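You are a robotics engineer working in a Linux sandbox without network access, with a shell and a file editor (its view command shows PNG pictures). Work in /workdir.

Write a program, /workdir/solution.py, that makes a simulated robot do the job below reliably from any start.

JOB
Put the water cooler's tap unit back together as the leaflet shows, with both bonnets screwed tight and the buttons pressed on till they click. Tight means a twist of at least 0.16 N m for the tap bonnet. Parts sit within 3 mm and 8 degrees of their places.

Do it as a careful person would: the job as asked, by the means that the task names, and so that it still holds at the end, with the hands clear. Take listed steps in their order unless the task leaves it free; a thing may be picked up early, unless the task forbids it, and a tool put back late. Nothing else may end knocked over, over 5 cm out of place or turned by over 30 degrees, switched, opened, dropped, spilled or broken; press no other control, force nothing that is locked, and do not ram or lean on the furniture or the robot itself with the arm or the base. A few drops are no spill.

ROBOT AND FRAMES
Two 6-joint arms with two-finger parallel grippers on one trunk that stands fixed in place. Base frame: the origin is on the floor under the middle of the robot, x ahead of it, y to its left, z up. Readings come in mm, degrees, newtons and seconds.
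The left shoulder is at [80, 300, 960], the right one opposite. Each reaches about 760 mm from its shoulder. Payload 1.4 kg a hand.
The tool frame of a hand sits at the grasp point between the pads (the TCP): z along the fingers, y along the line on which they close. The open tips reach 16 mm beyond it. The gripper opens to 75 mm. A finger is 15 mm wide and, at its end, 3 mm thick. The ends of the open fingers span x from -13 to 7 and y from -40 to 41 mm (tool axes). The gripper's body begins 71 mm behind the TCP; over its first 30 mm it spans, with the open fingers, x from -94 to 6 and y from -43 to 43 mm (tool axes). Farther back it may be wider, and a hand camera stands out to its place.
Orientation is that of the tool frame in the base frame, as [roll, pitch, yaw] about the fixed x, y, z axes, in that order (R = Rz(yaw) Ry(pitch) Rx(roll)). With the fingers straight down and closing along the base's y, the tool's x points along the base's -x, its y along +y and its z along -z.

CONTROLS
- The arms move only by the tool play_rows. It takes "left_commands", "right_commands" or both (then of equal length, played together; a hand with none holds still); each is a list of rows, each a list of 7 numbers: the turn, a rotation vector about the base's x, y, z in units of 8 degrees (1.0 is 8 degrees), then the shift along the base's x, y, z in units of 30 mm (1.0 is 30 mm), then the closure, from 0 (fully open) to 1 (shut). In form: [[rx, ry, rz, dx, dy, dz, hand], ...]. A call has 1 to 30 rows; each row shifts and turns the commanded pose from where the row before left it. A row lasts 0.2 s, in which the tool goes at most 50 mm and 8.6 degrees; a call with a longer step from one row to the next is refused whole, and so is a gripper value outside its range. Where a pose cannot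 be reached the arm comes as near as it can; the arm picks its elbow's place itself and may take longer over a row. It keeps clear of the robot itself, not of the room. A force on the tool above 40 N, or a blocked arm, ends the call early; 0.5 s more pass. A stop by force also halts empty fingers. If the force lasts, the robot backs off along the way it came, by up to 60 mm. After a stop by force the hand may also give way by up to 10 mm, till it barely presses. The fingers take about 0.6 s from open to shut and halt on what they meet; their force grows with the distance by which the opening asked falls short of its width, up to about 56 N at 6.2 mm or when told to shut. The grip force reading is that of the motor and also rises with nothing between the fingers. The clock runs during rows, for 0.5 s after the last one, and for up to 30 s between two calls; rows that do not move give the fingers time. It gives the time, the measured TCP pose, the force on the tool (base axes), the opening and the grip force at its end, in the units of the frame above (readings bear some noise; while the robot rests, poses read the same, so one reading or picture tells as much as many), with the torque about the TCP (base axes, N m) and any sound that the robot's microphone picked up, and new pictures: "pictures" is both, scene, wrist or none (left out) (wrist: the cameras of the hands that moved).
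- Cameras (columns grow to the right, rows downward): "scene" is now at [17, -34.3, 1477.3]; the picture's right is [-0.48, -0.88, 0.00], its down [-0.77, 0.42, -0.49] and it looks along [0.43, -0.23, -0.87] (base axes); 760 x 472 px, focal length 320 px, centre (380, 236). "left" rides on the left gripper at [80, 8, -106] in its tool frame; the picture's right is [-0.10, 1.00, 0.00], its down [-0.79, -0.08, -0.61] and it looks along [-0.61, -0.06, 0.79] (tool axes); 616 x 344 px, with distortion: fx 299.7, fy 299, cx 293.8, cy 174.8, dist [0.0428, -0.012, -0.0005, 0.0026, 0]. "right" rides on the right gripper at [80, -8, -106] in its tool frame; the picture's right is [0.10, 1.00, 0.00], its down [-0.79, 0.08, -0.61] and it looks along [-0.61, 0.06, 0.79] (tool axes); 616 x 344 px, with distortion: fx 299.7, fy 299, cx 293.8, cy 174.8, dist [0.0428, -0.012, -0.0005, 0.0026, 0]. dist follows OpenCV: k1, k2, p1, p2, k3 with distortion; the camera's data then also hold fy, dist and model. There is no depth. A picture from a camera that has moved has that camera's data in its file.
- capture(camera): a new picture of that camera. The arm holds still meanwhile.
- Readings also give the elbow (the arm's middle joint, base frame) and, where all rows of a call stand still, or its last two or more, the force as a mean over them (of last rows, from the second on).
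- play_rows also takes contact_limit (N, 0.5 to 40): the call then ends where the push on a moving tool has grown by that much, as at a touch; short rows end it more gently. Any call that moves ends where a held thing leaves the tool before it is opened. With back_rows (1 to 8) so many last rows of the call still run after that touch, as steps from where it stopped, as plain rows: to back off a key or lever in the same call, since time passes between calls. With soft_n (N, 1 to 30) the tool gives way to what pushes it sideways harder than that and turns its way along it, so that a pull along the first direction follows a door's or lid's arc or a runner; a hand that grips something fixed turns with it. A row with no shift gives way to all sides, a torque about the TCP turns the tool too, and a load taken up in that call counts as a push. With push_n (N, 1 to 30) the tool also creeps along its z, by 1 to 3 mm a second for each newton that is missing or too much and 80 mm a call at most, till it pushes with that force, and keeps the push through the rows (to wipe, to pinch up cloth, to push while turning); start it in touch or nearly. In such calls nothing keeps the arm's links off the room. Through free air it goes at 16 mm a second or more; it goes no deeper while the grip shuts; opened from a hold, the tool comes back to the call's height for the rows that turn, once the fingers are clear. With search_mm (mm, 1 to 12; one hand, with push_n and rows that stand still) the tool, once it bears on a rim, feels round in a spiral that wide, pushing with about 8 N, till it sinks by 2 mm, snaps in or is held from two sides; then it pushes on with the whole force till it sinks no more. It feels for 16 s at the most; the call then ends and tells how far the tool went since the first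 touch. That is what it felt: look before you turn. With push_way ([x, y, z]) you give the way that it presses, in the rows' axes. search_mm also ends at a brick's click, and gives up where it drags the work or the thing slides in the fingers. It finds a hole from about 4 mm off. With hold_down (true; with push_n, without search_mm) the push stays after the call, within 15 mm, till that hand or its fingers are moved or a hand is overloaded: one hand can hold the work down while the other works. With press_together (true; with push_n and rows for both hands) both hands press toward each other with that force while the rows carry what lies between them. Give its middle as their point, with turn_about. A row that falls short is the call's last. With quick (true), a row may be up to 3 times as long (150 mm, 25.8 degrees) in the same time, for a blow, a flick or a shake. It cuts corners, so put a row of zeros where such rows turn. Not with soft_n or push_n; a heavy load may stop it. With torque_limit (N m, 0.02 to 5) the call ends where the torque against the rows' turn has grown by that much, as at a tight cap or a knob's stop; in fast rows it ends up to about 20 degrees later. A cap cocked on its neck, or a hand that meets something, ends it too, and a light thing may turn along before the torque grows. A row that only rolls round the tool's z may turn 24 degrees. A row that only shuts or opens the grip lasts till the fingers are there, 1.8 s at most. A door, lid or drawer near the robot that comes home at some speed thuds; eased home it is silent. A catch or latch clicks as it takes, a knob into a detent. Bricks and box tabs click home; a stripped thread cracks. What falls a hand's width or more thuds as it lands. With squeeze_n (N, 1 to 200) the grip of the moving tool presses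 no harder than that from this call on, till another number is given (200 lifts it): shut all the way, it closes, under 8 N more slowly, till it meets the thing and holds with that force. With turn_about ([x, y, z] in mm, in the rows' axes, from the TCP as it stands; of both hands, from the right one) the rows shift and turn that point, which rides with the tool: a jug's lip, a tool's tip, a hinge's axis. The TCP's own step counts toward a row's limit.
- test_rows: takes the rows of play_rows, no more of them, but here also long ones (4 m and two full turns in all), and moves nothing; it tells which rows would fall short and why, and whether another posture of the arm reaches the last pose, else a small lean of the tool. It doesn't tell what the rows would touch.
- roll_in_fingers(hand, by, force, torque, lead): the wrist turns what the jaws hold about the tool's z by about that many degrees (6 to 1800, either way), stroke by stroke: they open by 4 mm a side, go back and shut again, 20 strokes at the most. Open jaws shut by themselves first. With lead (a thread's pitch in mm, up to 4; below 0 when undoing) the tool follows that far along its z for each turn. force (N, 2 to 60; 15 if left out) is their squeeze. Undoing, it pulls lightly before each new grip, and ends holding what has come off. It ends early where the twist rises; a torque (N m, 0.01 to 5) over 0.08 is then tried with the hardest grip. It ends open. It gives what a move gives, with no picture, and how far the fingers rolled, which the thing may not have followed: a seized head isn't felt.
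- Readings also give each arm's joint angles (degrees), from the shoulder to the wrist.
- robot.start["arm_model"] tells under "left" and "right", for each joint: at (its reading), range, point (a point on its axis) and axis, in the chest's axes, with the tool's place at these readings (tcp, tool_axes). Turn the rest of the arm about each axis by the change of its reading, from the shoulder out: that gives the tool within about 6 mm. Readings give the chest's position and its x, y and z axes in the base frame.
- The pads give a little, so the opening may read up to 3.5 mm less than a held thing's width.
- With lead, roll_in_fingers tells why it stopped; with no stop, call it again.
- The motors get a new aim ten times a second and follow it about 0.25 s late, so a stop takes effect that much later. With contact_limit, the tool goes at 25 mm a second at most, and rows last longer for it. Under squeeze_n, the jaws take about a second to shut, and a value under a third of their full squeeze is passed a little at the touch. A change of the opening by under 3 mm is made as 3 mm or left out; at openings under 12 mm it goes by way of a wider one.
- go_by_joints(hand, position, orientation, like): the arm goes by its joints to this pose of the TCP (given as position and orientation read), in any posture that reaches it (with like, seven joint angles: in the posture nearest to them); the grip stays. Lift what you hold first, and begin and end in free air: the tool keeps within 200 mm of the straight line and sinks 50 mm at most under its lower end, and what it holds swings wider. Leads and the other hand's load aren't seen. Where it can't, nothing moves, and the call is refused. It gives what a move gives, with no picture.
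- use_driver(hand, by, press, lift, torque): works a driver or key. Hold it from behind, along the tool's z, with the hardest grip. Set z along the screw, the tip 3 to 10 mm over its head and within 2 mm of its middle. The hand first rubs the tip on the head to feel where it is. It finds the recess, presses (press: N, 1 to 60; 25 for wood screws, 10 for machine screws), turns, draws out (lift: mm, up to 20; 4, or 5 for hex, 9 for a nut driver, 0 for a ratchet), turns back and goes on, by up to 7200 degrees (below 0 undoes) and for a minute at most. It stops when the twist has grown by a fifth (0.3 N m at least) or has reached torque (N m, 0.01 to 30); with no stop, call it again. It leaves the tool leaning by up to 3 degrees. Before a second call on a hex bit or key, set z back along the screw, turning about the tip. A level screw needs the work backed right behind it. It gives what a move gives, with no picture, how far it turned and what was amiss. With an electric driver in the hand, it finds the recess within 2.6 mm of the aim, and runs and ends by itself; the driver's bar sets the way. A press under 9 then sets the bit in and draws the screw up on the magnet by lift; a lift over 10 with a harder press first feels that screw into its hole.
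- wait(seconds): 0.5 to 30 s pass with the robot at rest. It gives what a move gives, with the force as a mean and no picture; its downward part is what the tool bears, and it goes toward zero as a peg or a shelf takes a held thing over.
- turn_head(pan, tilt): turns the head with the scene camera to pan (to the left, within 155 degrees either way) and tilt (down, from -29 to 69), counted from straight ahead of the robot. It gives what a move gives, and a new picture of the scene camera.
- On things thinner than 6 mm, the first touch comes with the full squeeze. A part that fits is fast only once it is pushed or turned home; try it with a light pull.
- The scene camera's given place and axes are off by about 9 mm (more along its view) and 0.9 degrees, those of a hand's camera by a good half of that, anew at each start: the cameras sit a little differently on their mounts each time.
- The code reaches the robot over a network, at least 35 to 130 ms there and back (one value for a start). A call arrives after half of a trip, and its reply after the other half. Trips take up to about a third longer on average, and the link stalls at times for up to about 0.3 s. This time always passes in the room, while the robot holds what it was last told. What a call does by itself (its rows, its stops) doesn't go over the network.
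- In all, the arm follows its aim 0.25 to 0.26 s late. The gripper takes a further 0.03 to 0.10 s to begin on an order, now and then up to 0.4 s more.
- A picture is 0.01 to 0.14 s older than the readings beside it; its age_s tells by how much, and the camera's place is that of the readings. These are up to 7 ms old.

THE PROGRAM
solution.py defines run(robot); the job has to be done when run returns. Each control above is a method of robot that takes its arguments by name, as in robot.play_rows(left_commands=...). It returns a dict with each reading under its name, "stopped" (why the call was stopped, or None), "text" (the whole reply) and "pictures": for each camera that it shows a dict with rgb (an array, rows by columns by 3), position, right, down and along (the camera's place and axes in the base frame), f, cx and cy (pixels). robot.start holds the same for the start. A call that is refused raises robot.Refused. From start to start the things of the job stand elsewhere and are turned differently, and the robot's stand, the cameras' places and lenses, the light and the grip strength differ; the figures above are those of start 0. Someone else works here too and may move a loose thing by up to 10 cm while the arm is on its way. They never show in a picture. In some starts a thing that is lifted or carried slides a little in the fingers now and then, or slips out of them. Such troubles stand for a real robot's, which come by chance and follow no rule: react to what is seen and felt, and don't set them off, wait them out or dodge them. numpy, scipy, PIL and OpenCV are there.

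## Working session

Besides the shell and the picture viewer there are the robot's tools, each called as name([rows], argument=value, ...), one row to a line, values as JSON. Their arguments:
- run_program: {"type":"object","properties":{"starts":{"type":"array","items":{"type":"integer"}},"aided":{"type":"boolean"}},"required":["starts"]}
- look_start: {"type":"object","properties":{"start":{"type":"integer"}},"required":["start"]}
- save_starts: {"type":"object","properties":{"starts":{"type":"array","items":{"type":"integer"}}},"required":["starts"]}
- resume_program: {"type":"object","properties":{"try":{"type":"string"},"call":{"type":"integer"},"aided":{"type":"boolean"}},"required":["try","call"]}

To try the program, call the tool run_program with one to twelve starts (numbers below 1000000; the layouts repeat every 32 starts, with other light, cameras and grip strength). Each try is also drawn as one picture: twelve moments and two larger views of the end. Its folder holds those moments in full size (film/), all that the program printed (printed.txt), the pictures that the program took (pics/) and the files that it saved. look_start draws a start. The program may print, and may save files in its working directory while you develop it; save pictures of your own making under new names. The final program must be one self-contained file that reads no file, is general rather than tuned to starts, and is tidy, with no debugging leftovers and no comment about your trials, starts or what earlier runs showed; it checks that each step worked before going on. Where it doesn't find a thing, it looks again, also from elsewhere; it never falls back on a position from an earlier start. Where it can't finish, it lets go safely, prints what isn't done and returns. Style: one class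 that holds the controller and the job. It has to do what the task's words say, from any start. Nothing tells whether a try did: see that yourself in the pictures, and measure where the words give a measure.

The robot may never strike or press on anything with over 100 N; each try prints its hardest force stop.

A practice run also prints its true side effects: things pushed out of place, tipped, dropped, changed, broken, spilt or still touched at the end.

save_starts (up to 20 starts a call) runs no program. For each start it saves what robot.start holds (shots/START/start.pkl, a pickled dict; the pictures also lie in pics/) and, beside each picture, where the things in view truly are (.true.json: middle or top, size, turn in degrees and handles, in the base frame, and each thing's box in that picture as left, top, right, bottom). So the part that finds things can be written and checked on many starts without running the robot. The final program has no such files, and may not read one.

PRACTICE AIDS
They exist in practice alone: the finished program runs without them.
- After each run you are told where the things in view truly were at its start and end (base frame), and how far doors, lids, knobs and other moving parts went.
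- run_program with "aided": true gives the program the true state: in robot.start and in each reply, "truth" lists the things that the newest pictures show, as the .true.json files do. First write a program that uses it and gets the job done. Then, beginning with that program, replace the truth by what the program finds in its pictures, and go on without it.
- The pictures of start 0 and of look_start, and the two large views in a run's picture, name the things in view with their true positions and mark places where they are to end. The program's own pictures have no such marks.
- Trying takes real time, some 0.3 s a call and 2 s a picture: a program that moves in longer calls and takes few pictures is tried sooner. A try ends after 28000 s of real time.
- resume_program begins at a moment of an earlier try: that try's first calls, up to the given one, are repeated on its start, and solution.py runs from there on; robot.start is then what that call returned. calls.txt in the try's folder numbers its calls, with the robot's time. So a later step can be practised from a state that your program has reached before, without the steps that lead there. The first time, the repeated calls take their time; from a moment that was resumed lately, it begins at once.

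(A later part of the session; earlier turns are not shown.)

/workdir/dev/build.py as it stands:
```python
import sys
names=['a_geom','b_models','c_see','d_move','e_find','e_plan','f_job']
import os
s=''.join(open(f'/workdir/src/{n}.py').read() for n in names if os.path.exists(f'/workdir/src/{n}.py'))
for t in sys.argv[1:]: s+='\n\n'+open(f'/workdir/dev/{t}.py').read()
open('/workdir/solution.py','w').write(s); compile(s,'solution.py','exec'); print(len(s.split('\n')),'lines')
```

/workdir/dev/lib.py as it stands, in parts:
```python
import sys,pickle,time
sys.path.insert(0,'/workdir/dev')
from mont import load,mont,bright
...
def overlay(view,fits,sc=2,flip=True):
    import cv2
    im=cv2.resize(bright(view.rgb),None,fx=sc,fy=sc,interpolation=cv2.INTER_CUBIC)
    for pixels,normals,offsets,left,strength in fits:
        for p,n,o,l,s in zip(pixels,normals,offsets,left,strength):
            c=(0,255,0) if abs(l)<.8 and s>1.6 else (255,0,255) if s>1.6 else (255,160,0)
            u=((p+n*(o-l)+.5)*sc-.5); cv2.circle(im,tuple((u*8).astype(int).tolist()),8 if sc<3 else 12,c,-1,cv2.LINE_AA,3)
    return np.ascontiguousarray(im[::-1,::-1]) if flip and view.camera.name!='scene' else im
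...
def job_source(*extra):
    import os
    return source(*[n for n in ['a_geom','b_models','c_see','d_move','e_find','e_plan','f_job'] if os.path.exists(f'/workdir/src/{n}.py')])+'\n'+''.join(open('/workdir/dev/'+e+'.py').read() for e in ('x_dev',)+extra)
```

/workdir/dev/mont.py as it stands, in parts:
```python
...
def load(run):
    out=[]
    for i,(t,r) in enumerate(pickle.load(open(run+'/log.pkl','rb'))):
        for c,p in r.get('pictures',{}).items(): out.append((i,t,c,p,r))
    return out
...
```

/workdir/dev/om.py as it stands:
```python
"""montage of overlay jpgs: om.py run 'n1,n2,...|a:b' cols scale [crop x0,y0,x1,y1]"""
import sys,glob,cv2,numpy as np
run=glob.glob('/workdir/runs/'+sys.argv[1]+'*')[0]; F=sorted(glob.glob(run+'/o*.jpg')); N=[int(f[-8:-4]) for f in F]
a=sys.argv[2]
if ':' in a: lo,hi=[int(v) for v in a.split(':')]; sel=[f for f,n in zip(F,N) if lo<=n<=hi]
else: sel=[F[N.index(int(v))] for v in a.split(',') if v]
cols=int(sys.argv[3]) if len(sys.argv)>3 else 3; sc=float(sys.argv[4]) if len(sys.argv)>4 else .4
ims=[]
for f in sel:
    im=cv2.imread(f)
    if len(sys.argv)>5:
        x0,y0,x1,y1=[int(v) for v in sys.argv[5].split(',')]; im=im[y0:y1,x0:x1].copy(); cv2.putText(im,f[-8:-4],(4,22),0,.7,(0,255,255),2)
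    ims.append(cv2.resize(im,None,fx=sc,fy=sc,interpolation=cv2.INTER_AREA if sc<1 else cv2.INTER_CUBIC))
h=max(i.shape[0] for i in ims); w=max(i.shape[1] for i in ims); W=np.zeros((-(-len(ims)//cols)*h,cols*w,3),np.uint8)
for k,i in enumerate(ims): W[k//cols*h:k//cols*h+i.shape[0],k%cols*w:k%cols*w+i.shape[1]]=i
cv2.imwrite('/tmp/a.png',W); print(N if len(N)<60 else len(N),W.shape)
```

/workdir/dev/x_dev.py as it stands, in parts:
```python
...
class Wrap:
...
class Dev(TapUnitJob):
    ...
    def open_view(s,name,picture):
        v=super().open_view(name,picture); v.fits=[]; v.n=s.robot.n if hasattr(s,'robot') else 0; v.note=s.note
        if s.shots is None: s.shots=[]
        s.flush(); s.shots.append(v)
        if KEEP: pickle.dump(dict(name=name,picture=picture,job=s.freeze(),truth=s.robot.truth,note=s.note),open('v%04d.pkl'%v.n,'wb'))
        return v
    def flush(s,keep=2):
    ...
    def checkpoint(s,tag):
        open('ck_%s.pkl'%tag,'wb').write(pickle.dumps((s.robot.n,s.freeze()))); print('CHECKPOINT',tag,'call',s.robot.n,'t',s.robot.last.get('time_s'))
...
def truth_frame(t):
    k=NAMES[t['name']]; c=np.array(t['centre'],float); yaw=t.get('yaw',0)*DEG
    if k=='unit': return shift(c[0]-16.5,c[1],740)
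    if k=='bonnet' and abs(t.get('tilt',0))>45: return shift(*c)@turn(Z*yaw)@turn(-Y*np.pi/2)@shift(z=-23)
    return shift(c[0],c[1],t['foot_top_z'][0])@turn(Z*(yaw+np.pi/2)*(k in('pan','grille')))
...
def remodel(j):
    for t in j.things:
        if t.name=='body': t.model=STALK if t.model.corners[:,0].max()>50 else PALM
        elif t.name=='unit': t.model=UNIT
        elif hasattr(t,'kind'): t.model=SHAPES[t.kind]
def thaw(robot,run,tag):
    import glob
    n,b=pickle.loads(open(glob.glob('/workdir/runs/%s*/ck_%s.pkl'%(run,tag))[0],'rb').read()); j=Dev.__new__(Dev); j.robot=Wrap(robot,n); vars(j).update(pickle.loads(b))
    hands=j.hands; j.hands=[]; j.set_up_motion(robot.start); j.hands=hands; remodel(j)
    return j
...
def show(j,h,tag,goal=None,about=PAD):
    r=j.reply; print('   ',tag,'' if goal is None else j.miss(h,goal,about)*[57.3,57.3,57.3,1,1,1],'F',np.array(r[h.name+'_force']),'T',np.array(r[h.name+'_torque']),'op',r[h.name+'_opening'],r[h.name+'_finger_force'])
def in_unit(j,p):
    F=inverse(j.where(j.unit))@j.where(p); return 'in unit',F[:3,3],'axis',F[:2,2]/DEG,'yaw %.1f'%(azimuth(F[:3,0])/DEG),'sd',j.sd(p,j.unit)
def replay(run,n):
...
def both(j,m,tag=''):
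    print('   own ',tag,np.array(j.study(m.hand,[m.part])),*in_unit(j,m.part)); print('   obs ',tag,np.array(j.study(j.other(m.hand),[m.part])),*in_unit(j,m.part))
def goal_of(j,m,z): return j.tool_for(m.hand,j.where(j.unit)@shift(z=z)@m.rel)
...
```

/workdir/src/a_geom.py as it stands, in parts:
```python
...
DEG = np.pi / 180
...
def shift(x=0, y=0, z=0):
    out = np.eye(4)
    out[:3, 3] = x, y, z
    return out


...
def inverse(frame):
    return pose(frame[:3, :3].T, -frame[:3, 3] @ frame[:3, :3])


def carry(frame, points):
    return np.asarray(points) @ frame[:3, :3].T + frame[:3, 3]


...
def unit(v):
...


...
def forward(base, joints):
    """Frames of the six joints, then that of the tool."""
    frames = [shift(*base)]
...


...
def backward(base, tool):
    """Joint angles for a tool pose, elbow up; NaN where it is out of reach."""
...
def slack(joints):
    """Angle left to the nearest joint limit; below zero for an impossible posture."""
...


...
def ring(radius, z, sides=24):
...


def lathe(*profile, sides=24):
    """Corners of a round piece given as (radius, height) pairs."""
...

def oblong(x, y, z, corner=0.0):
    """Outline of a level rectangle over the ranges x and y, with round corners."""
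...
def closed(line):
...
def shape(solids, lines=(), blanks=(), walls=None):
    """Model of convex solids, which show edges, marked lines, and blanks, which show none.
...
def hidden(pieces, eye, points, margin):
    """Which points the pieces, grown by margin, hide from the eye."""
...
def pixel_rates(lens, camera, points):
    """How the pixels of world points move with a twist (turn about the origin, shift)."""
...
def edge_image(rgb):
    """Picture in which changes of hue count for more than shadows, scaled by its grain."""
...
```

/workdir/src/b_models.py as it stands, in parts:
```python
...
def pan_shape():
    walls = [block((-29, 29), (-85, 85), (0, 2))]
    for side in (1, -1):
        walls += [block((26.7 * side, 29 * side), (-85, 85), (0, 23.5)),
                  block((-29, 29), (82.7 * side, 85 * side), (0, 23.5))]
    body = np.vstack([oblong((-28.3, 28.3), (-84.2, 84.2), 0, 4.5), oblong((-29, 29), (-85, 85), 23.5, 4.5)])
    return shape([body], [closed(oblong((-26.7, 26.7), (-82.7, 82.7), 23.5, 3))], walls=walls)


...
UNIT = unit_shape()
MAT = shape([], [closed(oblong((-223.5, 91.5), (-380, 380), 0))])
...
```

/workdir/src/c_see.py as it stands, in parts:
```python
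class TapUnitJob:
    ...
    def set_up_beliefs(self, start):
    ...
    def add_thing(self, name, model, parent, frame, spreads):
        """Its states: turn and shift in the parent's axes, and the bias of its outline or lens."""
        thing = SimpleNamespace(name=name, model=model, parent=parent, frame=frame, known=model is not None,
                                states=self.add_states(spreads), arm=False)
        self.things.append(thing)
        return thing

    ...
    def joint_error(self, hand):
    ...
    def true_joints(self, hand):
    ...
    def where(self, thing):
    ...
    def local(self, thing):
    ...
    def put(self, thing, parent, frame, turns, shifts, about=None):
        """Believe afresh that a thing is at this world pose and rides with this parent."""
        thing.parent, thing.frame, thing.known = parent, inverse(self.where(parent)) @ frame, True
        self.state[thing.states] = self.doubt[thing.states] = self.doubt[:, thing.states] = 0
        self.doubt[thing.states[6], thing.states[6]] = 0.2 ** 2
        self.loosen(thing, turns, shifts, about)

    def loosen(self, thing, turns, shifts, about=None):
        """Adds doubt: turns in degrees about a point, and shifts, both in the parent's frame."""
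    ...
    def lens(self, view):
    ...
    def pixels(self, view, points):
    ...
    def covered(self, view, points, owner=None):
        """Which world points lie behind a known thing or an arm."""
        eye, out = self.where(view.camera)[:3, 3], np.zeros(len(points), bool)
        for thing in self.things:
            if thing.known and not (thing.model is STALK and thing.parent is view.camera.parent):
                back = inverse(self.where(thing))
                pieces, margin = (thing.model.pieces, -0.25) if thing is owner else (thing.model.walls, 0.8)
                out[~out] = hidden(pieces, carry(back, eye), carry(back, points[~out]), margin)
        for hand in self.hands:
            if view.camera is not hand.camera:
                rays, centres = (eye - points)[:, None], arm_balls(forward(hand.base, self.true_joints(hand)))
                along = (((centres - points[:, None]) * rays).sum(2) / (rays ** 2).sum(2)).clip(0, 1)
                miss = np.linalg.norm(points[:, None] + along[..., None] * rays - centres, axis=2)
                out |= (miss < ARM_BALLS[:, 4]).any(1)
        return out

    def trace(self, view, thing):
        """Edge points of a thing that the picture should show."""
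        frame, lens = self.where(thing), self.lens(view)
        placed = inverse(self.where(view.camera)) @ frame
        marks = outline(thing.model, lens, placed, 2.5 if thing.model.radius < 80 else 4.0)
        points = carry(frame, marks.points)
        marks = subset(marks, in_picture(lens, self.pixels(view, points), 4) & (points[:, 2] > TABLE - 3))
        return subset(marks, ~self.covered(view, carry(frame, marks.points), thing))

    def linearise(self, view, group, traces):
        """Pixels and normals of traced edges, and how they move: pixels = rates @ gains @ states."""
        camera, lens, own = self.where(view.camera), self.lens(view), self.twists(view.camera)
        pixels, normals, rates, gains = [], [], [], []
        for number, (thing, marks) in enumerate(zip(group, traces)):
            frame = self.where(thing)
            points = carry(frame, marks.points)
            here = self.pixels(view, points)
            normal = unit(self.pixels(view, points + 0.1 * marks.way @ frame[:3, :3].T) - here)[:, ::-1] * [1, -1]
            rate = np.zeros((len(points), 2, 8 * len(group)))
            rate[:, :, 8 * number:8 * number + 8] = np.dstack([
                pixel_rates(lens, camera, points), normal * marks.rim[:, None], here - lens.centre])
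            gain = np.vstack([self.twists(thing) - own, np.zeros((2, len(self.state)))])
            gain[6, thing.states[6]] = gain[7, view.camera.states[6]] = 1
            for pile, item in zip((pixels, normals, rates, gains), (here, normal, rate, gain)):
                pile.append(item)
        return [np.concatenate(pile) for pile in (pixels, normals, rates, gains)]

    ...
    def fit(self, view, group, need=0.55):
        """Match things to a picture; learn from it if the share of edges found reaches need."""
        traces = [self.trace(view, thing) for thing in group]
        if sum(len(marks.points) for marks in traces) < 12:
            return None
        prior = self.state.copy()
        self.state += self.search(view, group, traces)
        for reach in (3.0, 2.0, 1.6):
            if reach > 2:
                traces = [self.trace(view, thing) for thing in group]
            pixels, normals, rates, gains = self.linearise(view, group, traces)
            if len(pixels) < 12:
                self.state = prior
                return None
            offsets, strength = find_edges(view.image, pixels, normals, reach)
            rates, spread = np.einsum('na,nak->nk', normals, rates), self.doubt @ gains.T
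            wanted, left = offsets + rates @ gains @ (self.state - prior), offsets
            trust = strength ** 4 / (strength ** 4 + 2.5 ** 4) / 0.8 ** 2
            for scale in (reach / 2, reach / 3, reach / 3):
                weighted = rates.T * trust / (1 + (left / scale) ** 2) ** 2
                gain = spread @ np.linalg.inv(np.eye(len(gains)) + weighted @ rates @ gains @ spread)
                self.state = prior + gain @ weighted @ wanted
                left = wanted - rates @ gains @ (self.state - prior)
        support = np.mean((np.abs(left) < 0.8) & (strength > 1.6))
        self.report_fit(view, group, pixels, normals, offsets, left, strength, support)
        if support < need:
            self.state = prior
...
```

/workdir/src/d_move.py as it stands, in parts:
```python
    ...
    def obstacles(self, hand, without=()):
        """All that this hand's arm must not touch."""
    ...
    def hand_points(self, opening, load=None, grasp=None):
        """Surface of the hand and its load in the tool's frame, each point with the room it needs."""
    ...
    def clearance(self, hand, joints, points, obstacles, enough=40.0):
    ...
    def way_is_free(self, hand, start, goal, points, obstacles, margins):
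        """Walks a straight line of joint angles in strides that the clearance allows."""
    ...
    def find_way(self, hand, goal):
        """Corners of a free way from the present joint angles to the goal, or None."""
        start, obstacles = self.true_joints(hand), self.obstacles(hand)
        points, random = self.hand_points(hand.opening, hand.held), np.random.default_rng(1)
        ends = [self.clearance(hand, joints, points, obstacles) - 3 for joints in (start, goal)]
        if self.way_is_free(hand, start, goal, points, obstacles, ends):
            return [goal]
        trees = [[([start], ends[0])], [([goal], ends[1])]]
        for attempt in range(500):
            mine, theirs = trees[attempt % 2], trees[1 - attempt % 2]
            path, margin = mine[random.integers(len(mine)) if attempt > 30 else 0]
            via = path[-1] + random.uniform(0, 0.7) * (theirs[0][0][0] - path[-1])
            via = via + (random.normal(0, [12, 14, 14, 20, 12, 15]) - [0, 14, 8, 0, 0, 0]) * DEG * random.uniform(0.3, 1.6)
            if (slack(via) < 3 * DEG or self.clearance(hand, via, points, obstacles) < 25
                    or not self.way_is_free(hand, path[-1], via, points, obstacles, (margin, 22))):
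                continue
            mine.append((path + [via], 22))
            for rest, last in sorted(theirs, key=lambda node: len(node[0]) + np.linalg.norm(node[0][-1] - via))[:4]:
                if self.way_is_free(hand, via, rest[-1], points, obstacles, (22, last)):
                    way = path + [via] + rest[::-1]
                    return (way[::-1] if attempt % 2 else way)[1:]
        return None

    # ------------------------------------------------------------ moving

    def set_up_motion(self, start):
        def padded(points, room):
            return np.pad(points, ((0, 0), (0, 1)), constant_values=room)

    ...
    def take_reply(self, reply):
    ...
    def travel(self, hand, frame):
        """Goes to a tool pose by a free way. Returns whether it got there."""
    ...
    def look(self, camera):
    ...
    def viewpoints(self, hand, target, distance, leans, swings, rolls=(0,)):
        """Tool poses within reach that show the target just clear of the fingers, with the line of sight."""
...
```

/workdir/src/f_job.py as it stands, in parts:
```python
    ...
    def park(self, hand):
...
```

View /tmp/a.png

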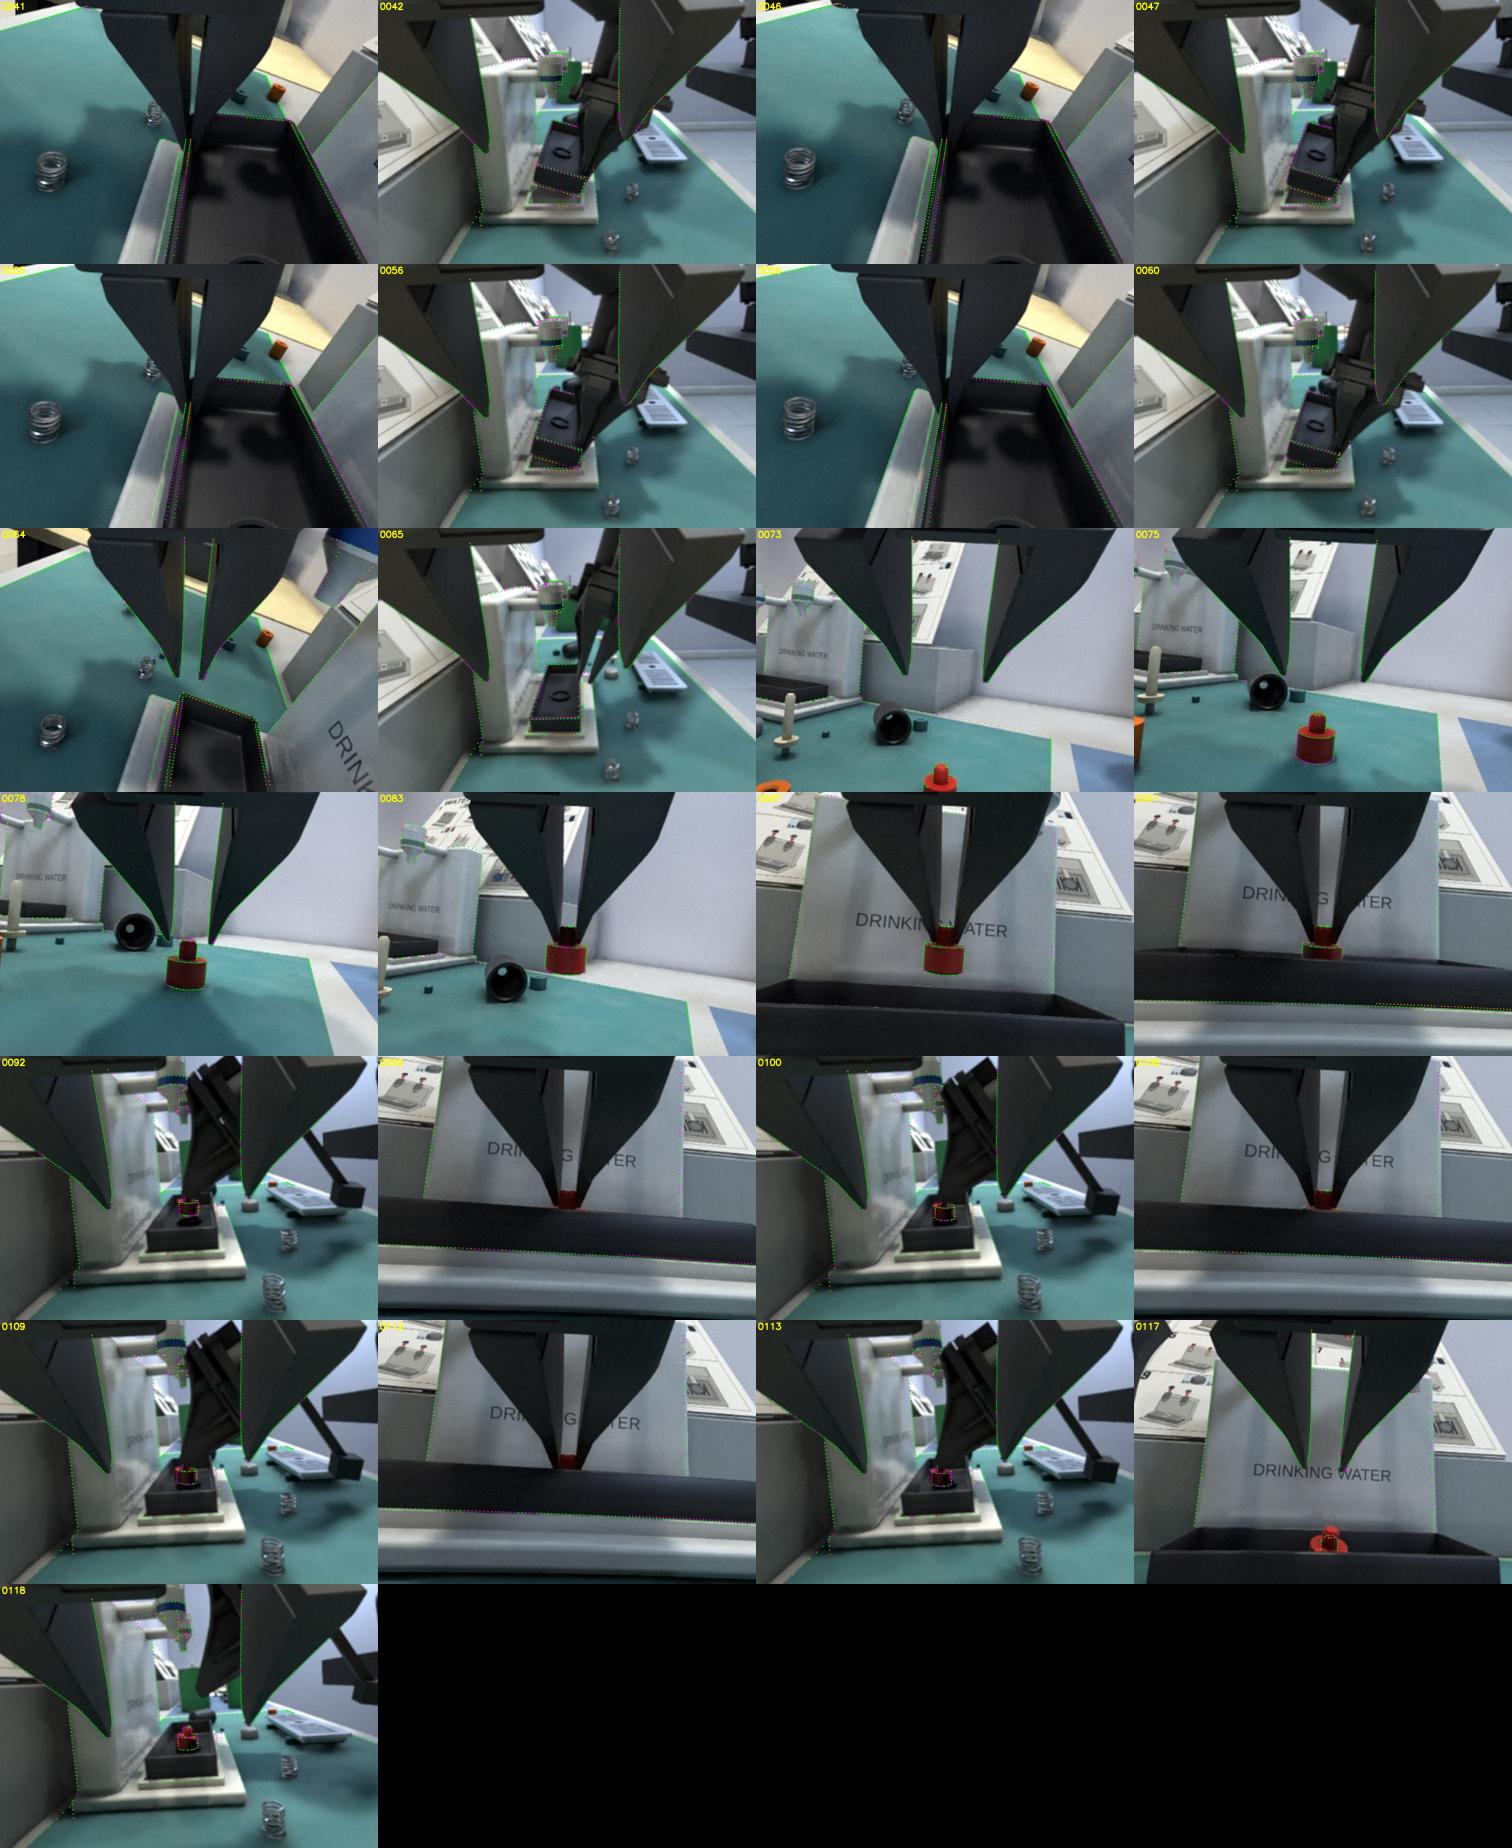

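```bash
cd /workdir; rm -f /tmp/a.png; python3 dev/om.py 018 92,109,113,118,56,65 3 1.9 530,400,790,690
```

```text
[23, 25, 28, 36, 38, 41, 42, 46, 47, 55, 56, 59, 60, 64, 65, 73, 75, 78, 83, 87, 91, 92, 99, 100, 108, 109, 112, 113, 117, 118, 127, 129, 132, 140, 141, 146, 147, 156, 157, 168, 169, 172, 173, 177, 178] (1094, 1482, 3)
```

View /tmp/a.png

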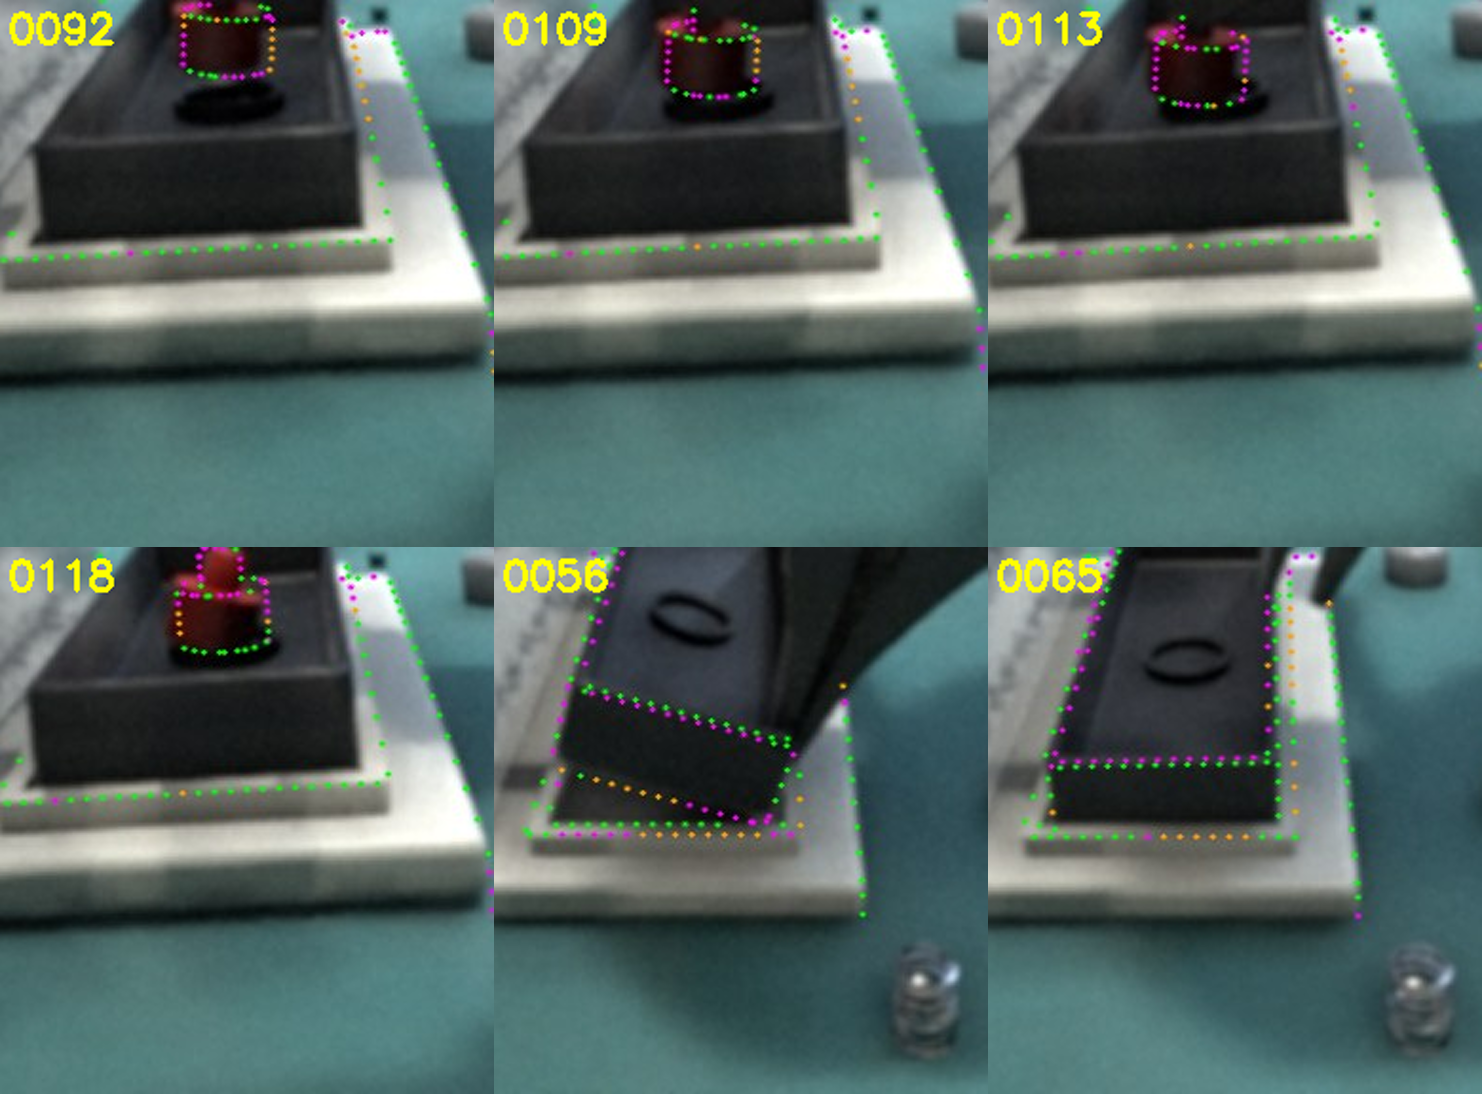

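```bash
cd /workdir; cat > dev/x_e1.py <<'EOF'
KEEP=True
def tr(j,name):
    j.robot.capture(camera='scene'); print('   TRUTH',[(t['name'],t['centre'],t['yaw'],t.get('tilt'),t['foot_top_z']) for t in j.robot.truth if name in t['name'] or t['name']=='cooler tap unit'])
def run(robot):
    j=thaw(robot,'018','floaton'); j.take_reply({**j.robot.wait(seconds=.5)}); m=j.move; h=m.hand
    print(*in_unit(j,m.part))
    r=j.take_reply(j.robot.play_rows(right_commands=[[0,0,0,0,0,0,1]]*5,push_n=6,search_mm=6,push_way=[0,0,-1])); print(r['time_s']); show(j,h,'after')
    print(*in_unit(j,m.part)); both(j,m); tr(j,'drip'); j.flush(0)
EOF
python3 dev/build.py x_dev x_e1
```

```text
1217 lines
```

resume_program(try="018_start8", call=114, aided=true)

```text
start 8: the program ran to its end; ended at 207 s after 5 calls; force stops 0; side effects: ct float is still touched; picture: runs/020_start8/film.png
truly, at the start (base frame, mm): tap seal middle [574.0, 257.0, 751.0], turned -32.0 degrees; tap plunger middle [389.0, 208.0, 766.0], turned -66.0 degrees; tap spring middle [399.0, 27.0, 748.0], turned 65.0 degrees; tap seal middle [337.0, -266.0, 751.0], turned -172.0 degrees; tap plunger middle [397.0, -194.0, 766.0], turned -122.0 degrees; tap spring middle [435.0, 110.0, 748.0], turned 180.0 degrees; drip pan middle [301.0, 89.0, 752.0], turned -91.0 degrees; drip float middle [402.0, -333.0, 752.0], turned 91.0 degrees; drip grille middle [335.0, -125.0, 755.0], turned -90.0 degrees; tap bonnet middle [348.0, 306.0, 757.0], turned -101.0 degrees; blue tap button middle [501.0, 251.0, 748.0], turned 72.0 degrees; tap bonnet middle [480.0, -240.0, 757.0], turned -137.0 degrees; grey tap button middle [408.0, -121.0, 748.0], turned 159.0 degrees; cooler tap unit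 middle [510.0, -20.0, 829.0], turned -90.0 degrees; yellow plug middle [339.0, 477.0, 745.0], turned -90.0 degrees; tap unit leaflet middle [690.0, -16.0, 973.0], turned -90.0 degrees
truly, at the end (base frame, mm): tap plunger middle [389.0, 208.0, 766.0], turned -66.0 degrees; tap spring middle [399.0, 27.0, 748.0], turned 65.0 degrees; tap seal middle [337.0, -266.0, 751.0], turned -172.0 degrees; tap spring middle [435.0, 110.0, 748.0], turned 180.0 degrees; drip pan middle [494.0, -19.0, 764.0], turned -90.0 degrees; drip float middle [502.0, -12.0, 773.0], turned 66.0 degrees; drip grille middle [335.0, -125.0, 755.0], turned -90.0 degrees; tap bonnet middle [348.0, 306.0, 757.0], turned -101.0 degrees; blue tap button middle [501.0, 251.0, 748.0], turned 72.0 degrees; tap bonnet middle [480.0, -240.0, 757.0], turned -137.0 degrees; grey tap button middle [408.0, -121.0, 748.0], turned 159.0 degrees; cooler tap unit middle [510.0, -20.0, 829.0], turned -90.0 degrees; tap unit leaflet middle [690.0, -16.0, 973.0], turned -90.0 degrees
in unit [ 3.    3.43 20.3 ] axis [-7.31 -0.15] yaw -9.7 sd [0.36 0.47 0.69 0.56 0.35 0.31]
      #116 the right tool went since the first touch: [4.4, 3.6, -0.6]
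206.7
    after  F [-2.3  0.9  7.7] T [-0.07 -0.06 -0.08] op 8.4 37.9
in unit [11.82  6.7  19.55] axis [-12.71  -3.14] yaw -12.0 sd [0.43 0.49 0.7  0.83 1.01 0.92]
   own   [0] in unit [12.15  7.74 21.41] axis [-12.92  -3.1 ] yaw -11.9 sd [0.37 0.48 0.68 0.54 0.19 0.12]
   obs   [0.5] in unit [11.97  7.76 21.38] axis [-12.86  -3.11] yaw -11.9 sd [0.37 0.45 0.68 0.3  0.19 0.1 ]
   TRUTH [('drip pan', [494.0, -19.0, 764.0], -90.0, 0, [752.0, 776.0]), ('drip float', [502.0, -12.0, 773.0], 66.0, 6, [760.0, 786.0]), ('drip grille', [335.0, -125.0, 755.0], -90.0, 0, [750.0, 759.0]), ('cooler tap unit', [510.0, -20.0, 829.0], -90.0, 0, [740.0, 918.0])]
```

```bash
cd /workdir; export OMP_NUM_THREADS=1 OPENBLAS_NUM_THREADS=1; cat > /tmp/t.py <<'EOF'
import sys; sys.path.insert(0,'/workdir/dev')
from lib import *
exec(job_source())
j,v,d=replay('018',140); j.robot=None
st=pickle.load(open('/workdir/shots/8/start.pkl','rb')); hs=j.hands; j.hands=[]; j.set_up_motion(st); j.hands=hs
n,b=pickle.loads(open('/workdir/runs/018_start8/ck_grilletook.pkl','rb').read()); vars(j).update(pickle.loads(b)); remodel(j)
m=j.move; h=m.hand
for z in (60,40,30,20,13,5,0):
    G=goal_of(j,m,z); q=backward(h.base,G); print(z,(q-j.joint_error(h))/DEG,slack(q-j.joint_error(h))/DEG, j.clearance(h,q,j.hand_points(h.opening,h.held),j.obstacles(h)), j.clearance(h,q,j.hand_points(h.opening),j.obstacles(h)))
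EOF
python3 /tmp/t.py
```

```text
60 [ 15.53  30.04 103.76  23.88 -14.28 105.33] 9.671224938853486 17.31929385378697 17.31929385378697
40 [ 15.53  32.38 105.3   20.   -14.28 105.33] 9.671224938853486 16.578196240666124 16.578196240666124
30 [ 15.53  33.64 105.94  18.1  -14.28 105.33] 9.671224938853486 16.57819624066635 16.57819624066635
20 [ 15.53  34.96 106.49  16.23 -14.28 105.33] 9.671224938853486 14.365225709792583 16.28807409560151
13 [ 15.53  35.91 106.83  14.94 -14.28 105.33] 9.671224938853486 7.4112097882057375 9.356104565040717
5 [ 15.53  37.04 107.16  13.48 -14.28 105.33] 9.671224938853486 1.1882097139577805 2.0918398158536817
0 [ 15.53  37.76 107.34  12.58 -14.28 105.33] 9.671224938853486 0.3603868553977989 1.6652453282601183
```

```bash
cd /workdir; export OMP_NUM_THREADS=1 OPENBLAS_NUM_THREADS=1; cat >> /tmp/t.py <<'EOF'
G=goal_of(j,m,40); q=backward(h.base,G); t=time.time(); print(j.find_way(h,q),time.time()-t)
s=j.true_joints(h); P=j.hand_points(h.opening,h.held); O=j.obstacles(h); print(s/DEG,j.clearance(h,s,P,O), j.where(m.part)[:3,3], j.where(m.part)[:3,0], (G@j.local(m.part))[:3,0])
for a in np.linspace(0,1,11): print('%.1f'%a,'%.1f'%j.clearance(h,s+a*(q-s),P,O),end=' | ')
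print()
for dx in (0,-20,-40,-60,-80,-120):
    qq=backward(h.base,shift(dx)@G); print(dx,qq/DEG,j.clearance(h,qq,P,O))
for dz in (0,20,40,60,80):
    qq=backward(h.base,shift(z=dz)@j.where(h)); print(dz,qq/DEG,j.clearance(h,qq,P,O))
EOF
python3 /tmp/t.py | tail -15
```

```text
0 [ 15.53  37.76 107.34  12.58 -14.28 105.33] 9.671224938853486 0.3603868553977989 1.6652453282601183
None 3.289052963256836
[ 52.21  54.14  71.18  70.01  12.   -36.65] 28.99390325674124 [ 335.75 -121.08  789.92] [ 1.   -0.01 -0.  ] [-0.95  0.   -0.31]
0.0 29.0 | 0.1 28.2 | 0.2 7.7 | 0.3 -7.3 | 0.4 -12.1 | 0.5 -16.1 | 0.6 -21.7 | 0.7 -9.8 | 0.8 -3.3 | 0.9 -7.5 | 1.0 16.6 | 
0 [ 15.15  32.68 105.6   19.95 -14.49 103.91] 16.578196240666124
-20 [ 15.94  29.24 111.34  17.45 -14.2  104.67] 20.651584183970073
-40 [ 16.82  25.87 116.81  15.16 -13.87 105.5 ] 22.375338770124113
-60 [ 17.79  22.53 122.04  13.04 -13.5  106.43] 33.2936727719464
-80 [ 18.88  19.21 127.06  11.11 -13.08 107.47] 40.0
-120 [ 21.49  12.48 136.53   7.82 -12.07 109.93] 40.0
0 [ 52.21  54.14  71.18  70.01  12.   -36.65] 28.99390325674123
20 [ 52.21  52.37  69.7   73.27  12.   -36.65] 35.766420651696244
40 [ 52.21  50.86  67.77  76.71  12.   -36.65] 40.0
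60 [ 52.21  49.63  65.35  80.36  12.   -36.65] 40.0
80 [ 52.21  48.72  62.39  84.23  12.   -36.65] 40.0
```

```bash
cd /workdir
python3 - <<'EOF'
import re
p='/workdir/src/c_see.py'; s=open(p).read()
s=s.replace('''        """Its states: turn and shift in the parent's axes, and the bias of its outline or lens."""''','''        """Its states: turn and shift in the parent's axes, and the error of its size or lens."""''')
s=s.replace('''        self.doubt[thing.states[6], thing.states[6]] = 0.2 ** 2
''','')
s=s.replace('''pieces, margin = (thing.model.pieces, -0.25) if thing is owner else (thing.model.walls, 0.8)
                out[~out] = hidden(pieces, carry(back, eye), carry(back, points[~out]), margin)''','''margin = -0.25 if thing is owner else 0.8
                out[~out] = hidden(thing.model.walls, carry(back, eye), carry(back, points[~out]), margin)''')
s=s.replace('''            points = carry(frame, marks.points)
            here = self.pixels(view, points)
            normal = unit(''','''            swell = (marks.points - thing.model.middle) @ frame[:3, :3].T / thing.model.radius
            points = carry(frame, marks.points) + swell * self.state[thing.states[6]]
            here, moves = self.pixels(view, points), pixel_rates(lens, camera, points)
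            normal = unit(''')
s=s.replace('''np.dstack([
                pixel_rates(lens, camera, points), normal * marks.rim[:, None], here - lens.centre])''','''np.dstack([moves, moves[..., 3:] @ swell[..., None], here - lens.centre])''')
s=s.replace('''        prior = self.state.copy()
        self.state += self.search''','''        sizes = [thing.states[6] for thing in group]
        self.state[sizes] = self.doubt[sizes] = self.doubt[:, sizes] = 0
        self.doubt[sizes, sizes] = 0.25 ** 2
        prior = self.state.copy()
        self.state += self.search''')
s=s.replace('''            trust = strength ** 4 / (strength ** 4 + 2.5 ** 4) / 0.8 ** 2
''','''            counts = np.array([len(marks.points) for marks in traces])
            trust = strength ** 4 / (strength ** 4 + 2.5 ** 4) / 0.5 ** 2 / np.repeat(1 + counts / 30, counts)
''')
open(p,'w').write(s)
p='/workdir/src/b_models.py'; s=open(p).read()
s=s.replace('''    return shape([body], [closed(oblong((-26.7, 26.7), (-82.7, 82.7), 23.5, 3))], walls=walls)''','''    return shape([body, lathe((13, 2.3), (13, 6.8))], [closed(oblong((-26.7, 26.7), (-82.7, 82.7), 23.5, 3))], walls=walls)''')
open(p,'w').write(s)
p='/workdir/src/d_move.py'; s=open(p).read()
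a=s.index("        trees = [[([start]"); b=s.index("    # ------------------------------------------------------------ moving")
s=s[:a]+'''        trees = [[([start], ends[0])], [([goal], ends[1])]]
        for attempt in range(800):
            mine, theirs = trees[attempt % 2], trees[1 - attempt % 2]
            path, margin = mine[random.integers(len(mine)) if attempt > 20 else 0]
            if attempt // 2 % 2:
                via = path[-1] + random.uniform(0, 0.7) * (theirs[0][0][0] - path[-1])
                via += random.normal([0, -14, -8, 0, 0, 0], [12, 14, 14, 20, 12, 15]) * DEG * random.uniform(0.3, 1.6)
            else:
                step = random.normal([-50, 0, 55], [45, 35, 55]) * random.uniform(0.5, 1.6)
                via = backward(hand.base, shift(*step) @ forward(hand.base, path[-1])[-1])
            if (slack(via - self.joint_error(hand)) < DEG or self.clearance(hand, via, points, obstacles) < 25
                    or not self.way_is_free(hand, path[-1], via, points, obstacles, (margin, 22))):
                continue
            mine.append((path + [via], 22))
            for rest, last in sorted(theirs, key=lambda node: len(node[0]) + np.linalg.norm(node[0][-1] - via))[:4]:
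                if self.way_is_free(hand, via, rest[-1], points, obstacles, (22, last)):
                    way = path + [via] + rest[::-1]
                    return (way[::-1] if attempt % 2 else way)[1:]
        return None

'''+s[b:]
open(p,'w').write(s)
EOF
export OMP_NUM_THREADS=1 OPENBLAS_NUM_THREADS=1; python3 /tmp/t.py | sed -n 8,12p | cut -c1-250
cat > /tmp/t2.py <<'EOF'
import sys; sys.path.insert(0,'/workdir/dev')
from lib import *
exec(job_source())
import cv2
ims=[]
for n in (65,92,109,113):
  for gam in (1,.6):
    j,v,d=replay('018',n); v.image=edge_image(255*(v.rgb/255.)**gam)
    pan=[p for p in j.parts if p.kind=='pan'][0]; fl=[p for p in j.parts if p.kind=='float'][0]
    for t in (pan,fl): j.loosen(t,(.2,.2,.5),(1,1,.5))
    s=[j.fit(v,[j.unit,j.mat],.4),j.fit(v,[pan],.3),j.fit(v,[fl],.3) if n>65 else 0]
    print(n,gam,np.array(s,float),(inverse(j.where(j.unit))@j.where(pan))[:3,3],(inverse(j.where(j.unit))@j.where(fl))[:3,3])
    im=overlay(v,[f[:5] for f in v.fits],5); c=(v.given.size-1-j.pixels(v,j.where(pan)[:3,3])[0])*5; x,y=int(c[0]),int(c[1]); ims.append(im[max(0,y-250):y+150,x-185:x+185])
h=min(i.shape[0] for i in ims); cv2.imwrite('/tmp/a.png',np.vstack([np.hstack([i[:h] for i in ims[k::2]]) for k in (0,1)])[...,::-1])
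EOF
rm -f /tmp/a.png; python3 /tmp/t2.py
```

```text
[array([ 0.52, -0.04,  1.3 ,  0.72,  0.01,  0.48]), array([ 0.21,  0.21,  2.29,  0.27, -0.27,  1.76]), array([ 0.26,  0.57,  1.84,  0.35, -0.25,  1.81])] 0.8807170391082764
[ 52.21  54.14  71.18  70.01  12.   -36.65] 28.99390325674124 [ 335.75 -121.08  789.92] [ 1.   -0.01 -0.  ] [-0.95  0.   -0.31]
0.0 29.0 | 0.1 28.2 | 0.2 7.7 | 0.3 -7.3 | 0.4 -12.1 | 0.5 -16.1 | 0.6 -21.7 | 0.7 -9.8 | 0.8 -3.3 | 0.9 -7.5 | 1.0 16.6 | 
0 [ 15.15  32.68 105.6   19.95 -14.49 103.91] 16.578196240666124
-20 [ 15.94  29.24 111.34  17.45 -14.2  104.67] 20.651584183970073
65 1 [0.78 0.56 0.  ] [-0.65  0.48 11.54] [ -90.94 -313.41    0.  ]
65 0.6 [0.75 0.52 0.  ] [-0.4   0.47 11.51] [ -90.94 -313.41    0.  ]
92 1 [0.73 0.56 0.57] [-0.58  0.56 11.82] [-0.07  0.96 28.14]
92 0.6 [0.71 0.55 0.49] [-0.6   0.51 11.68] [-0.33  0.83 28.13]
109 1 [0.81 0.55 0.79] [-0.45  0.41 11.6 ] [ 2.38  2.21 23.29]
109 0.6 [0.76 0.56 0.67] [-0.37  0.4  11.55] [ 1.99  2.02 23.37]
113 1 [0.78 0.59 0.74] [-0.32  0.5  11.6 ] [ 4.27  3.03 21.55]
113 0.6 [0.74 0.59 0.64] [-0.21  0.45 11.57] [ 3.91  3.01 21.4 ]
```

View /tmp/a.png

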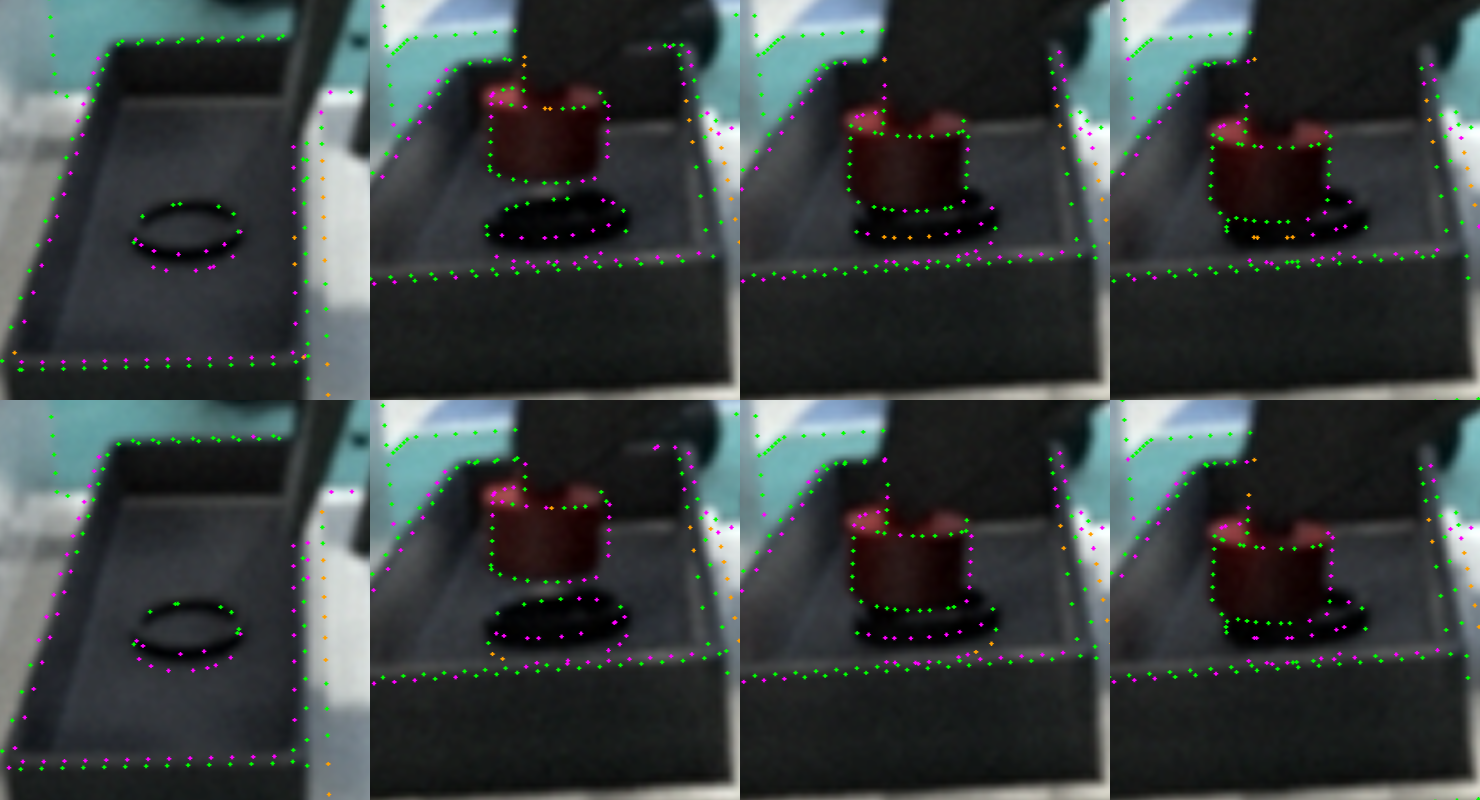

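```bash
cd /workdir; sed -i 's/lathe((13, 2.3), (13, 6.8))/lathe((12.8, 3), (12.8, 6.8))/' src/b_models.py
cat > dev/x_e1.py <<'EOF'
KEEP=True
def run(robot):
    t0=time.time()
    j=Dev(); j.robot=Wrap(robot); j.set_up_beliefs(robot.start); j.set_up_motion(robot.start); j.parts=[]
    O=shift(393,-20,740)
    j.unit=j.add_thing('unit',UNIT,None,O,[0]*7); j.mat=j.add_thing('mat',MAT,None,O,[0]*7)
    print([j.park(h) for h in j.hands])
    r=j.robot.turn_head(pan=0,tilt=58)
    O=truth_frame([t for t in j.robot.truth if t['name']=='cooler tap unit'][0])
    j.put(j.unit,None,O,(0,0,.5),(2,2,0)); j.put(j.mat,None,O,(0,0,.05),(1,1,0))
    v=j.open_view('scene',r['pictures']['scene']); print('scene',j.fit(v,[j.unit,j.mat]))
    for h in j.hands:
        for x,y,z in ((-60,60,60),(-150,120,0),(-130,300,0),(70,290,0),(0,130,40)):
            target=carry(O,[x,y*h.side,z]); P=j.hand_points(75); ob=j.obstacles(h); best=[]
            for d in (300,340,380):
                for f,q,ray in j.viewpoints(h,target,d,range(-24,50,8),range(-30,31,15)):
                    if slack(q-j.joint_error(h))>4*DEG and f[2,3]>880 and j.clearance(h,q,P,ob)>35: best.append((abs(-ray[2]-(.6 if z else 1))+abs(d-320)/600+.1*abs(q[5]),f,ray,d))
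            if not best: print('none',h.name,x,y); continue
            _,f,ray,d=min(best,key=lambda b:b[0]); ok=j.travel(h,f)
            v=j.look(h.camera); s=[j.fit(v,h.fingers),j.fit(v,[j.unit,j.mat],.45)]; print(h.name,x,y,ok,ray,d,s)
        j.park(h); print(h.name,'joint err',j.joint_error(h)/DEG)
    j.checkpoint('survey'); j.flush(0); print(t0%10000,time.time()%10000,time.process_time())
EOF
python3 dev/build.py x_dev x_e1
```

```text
1238 lines
```

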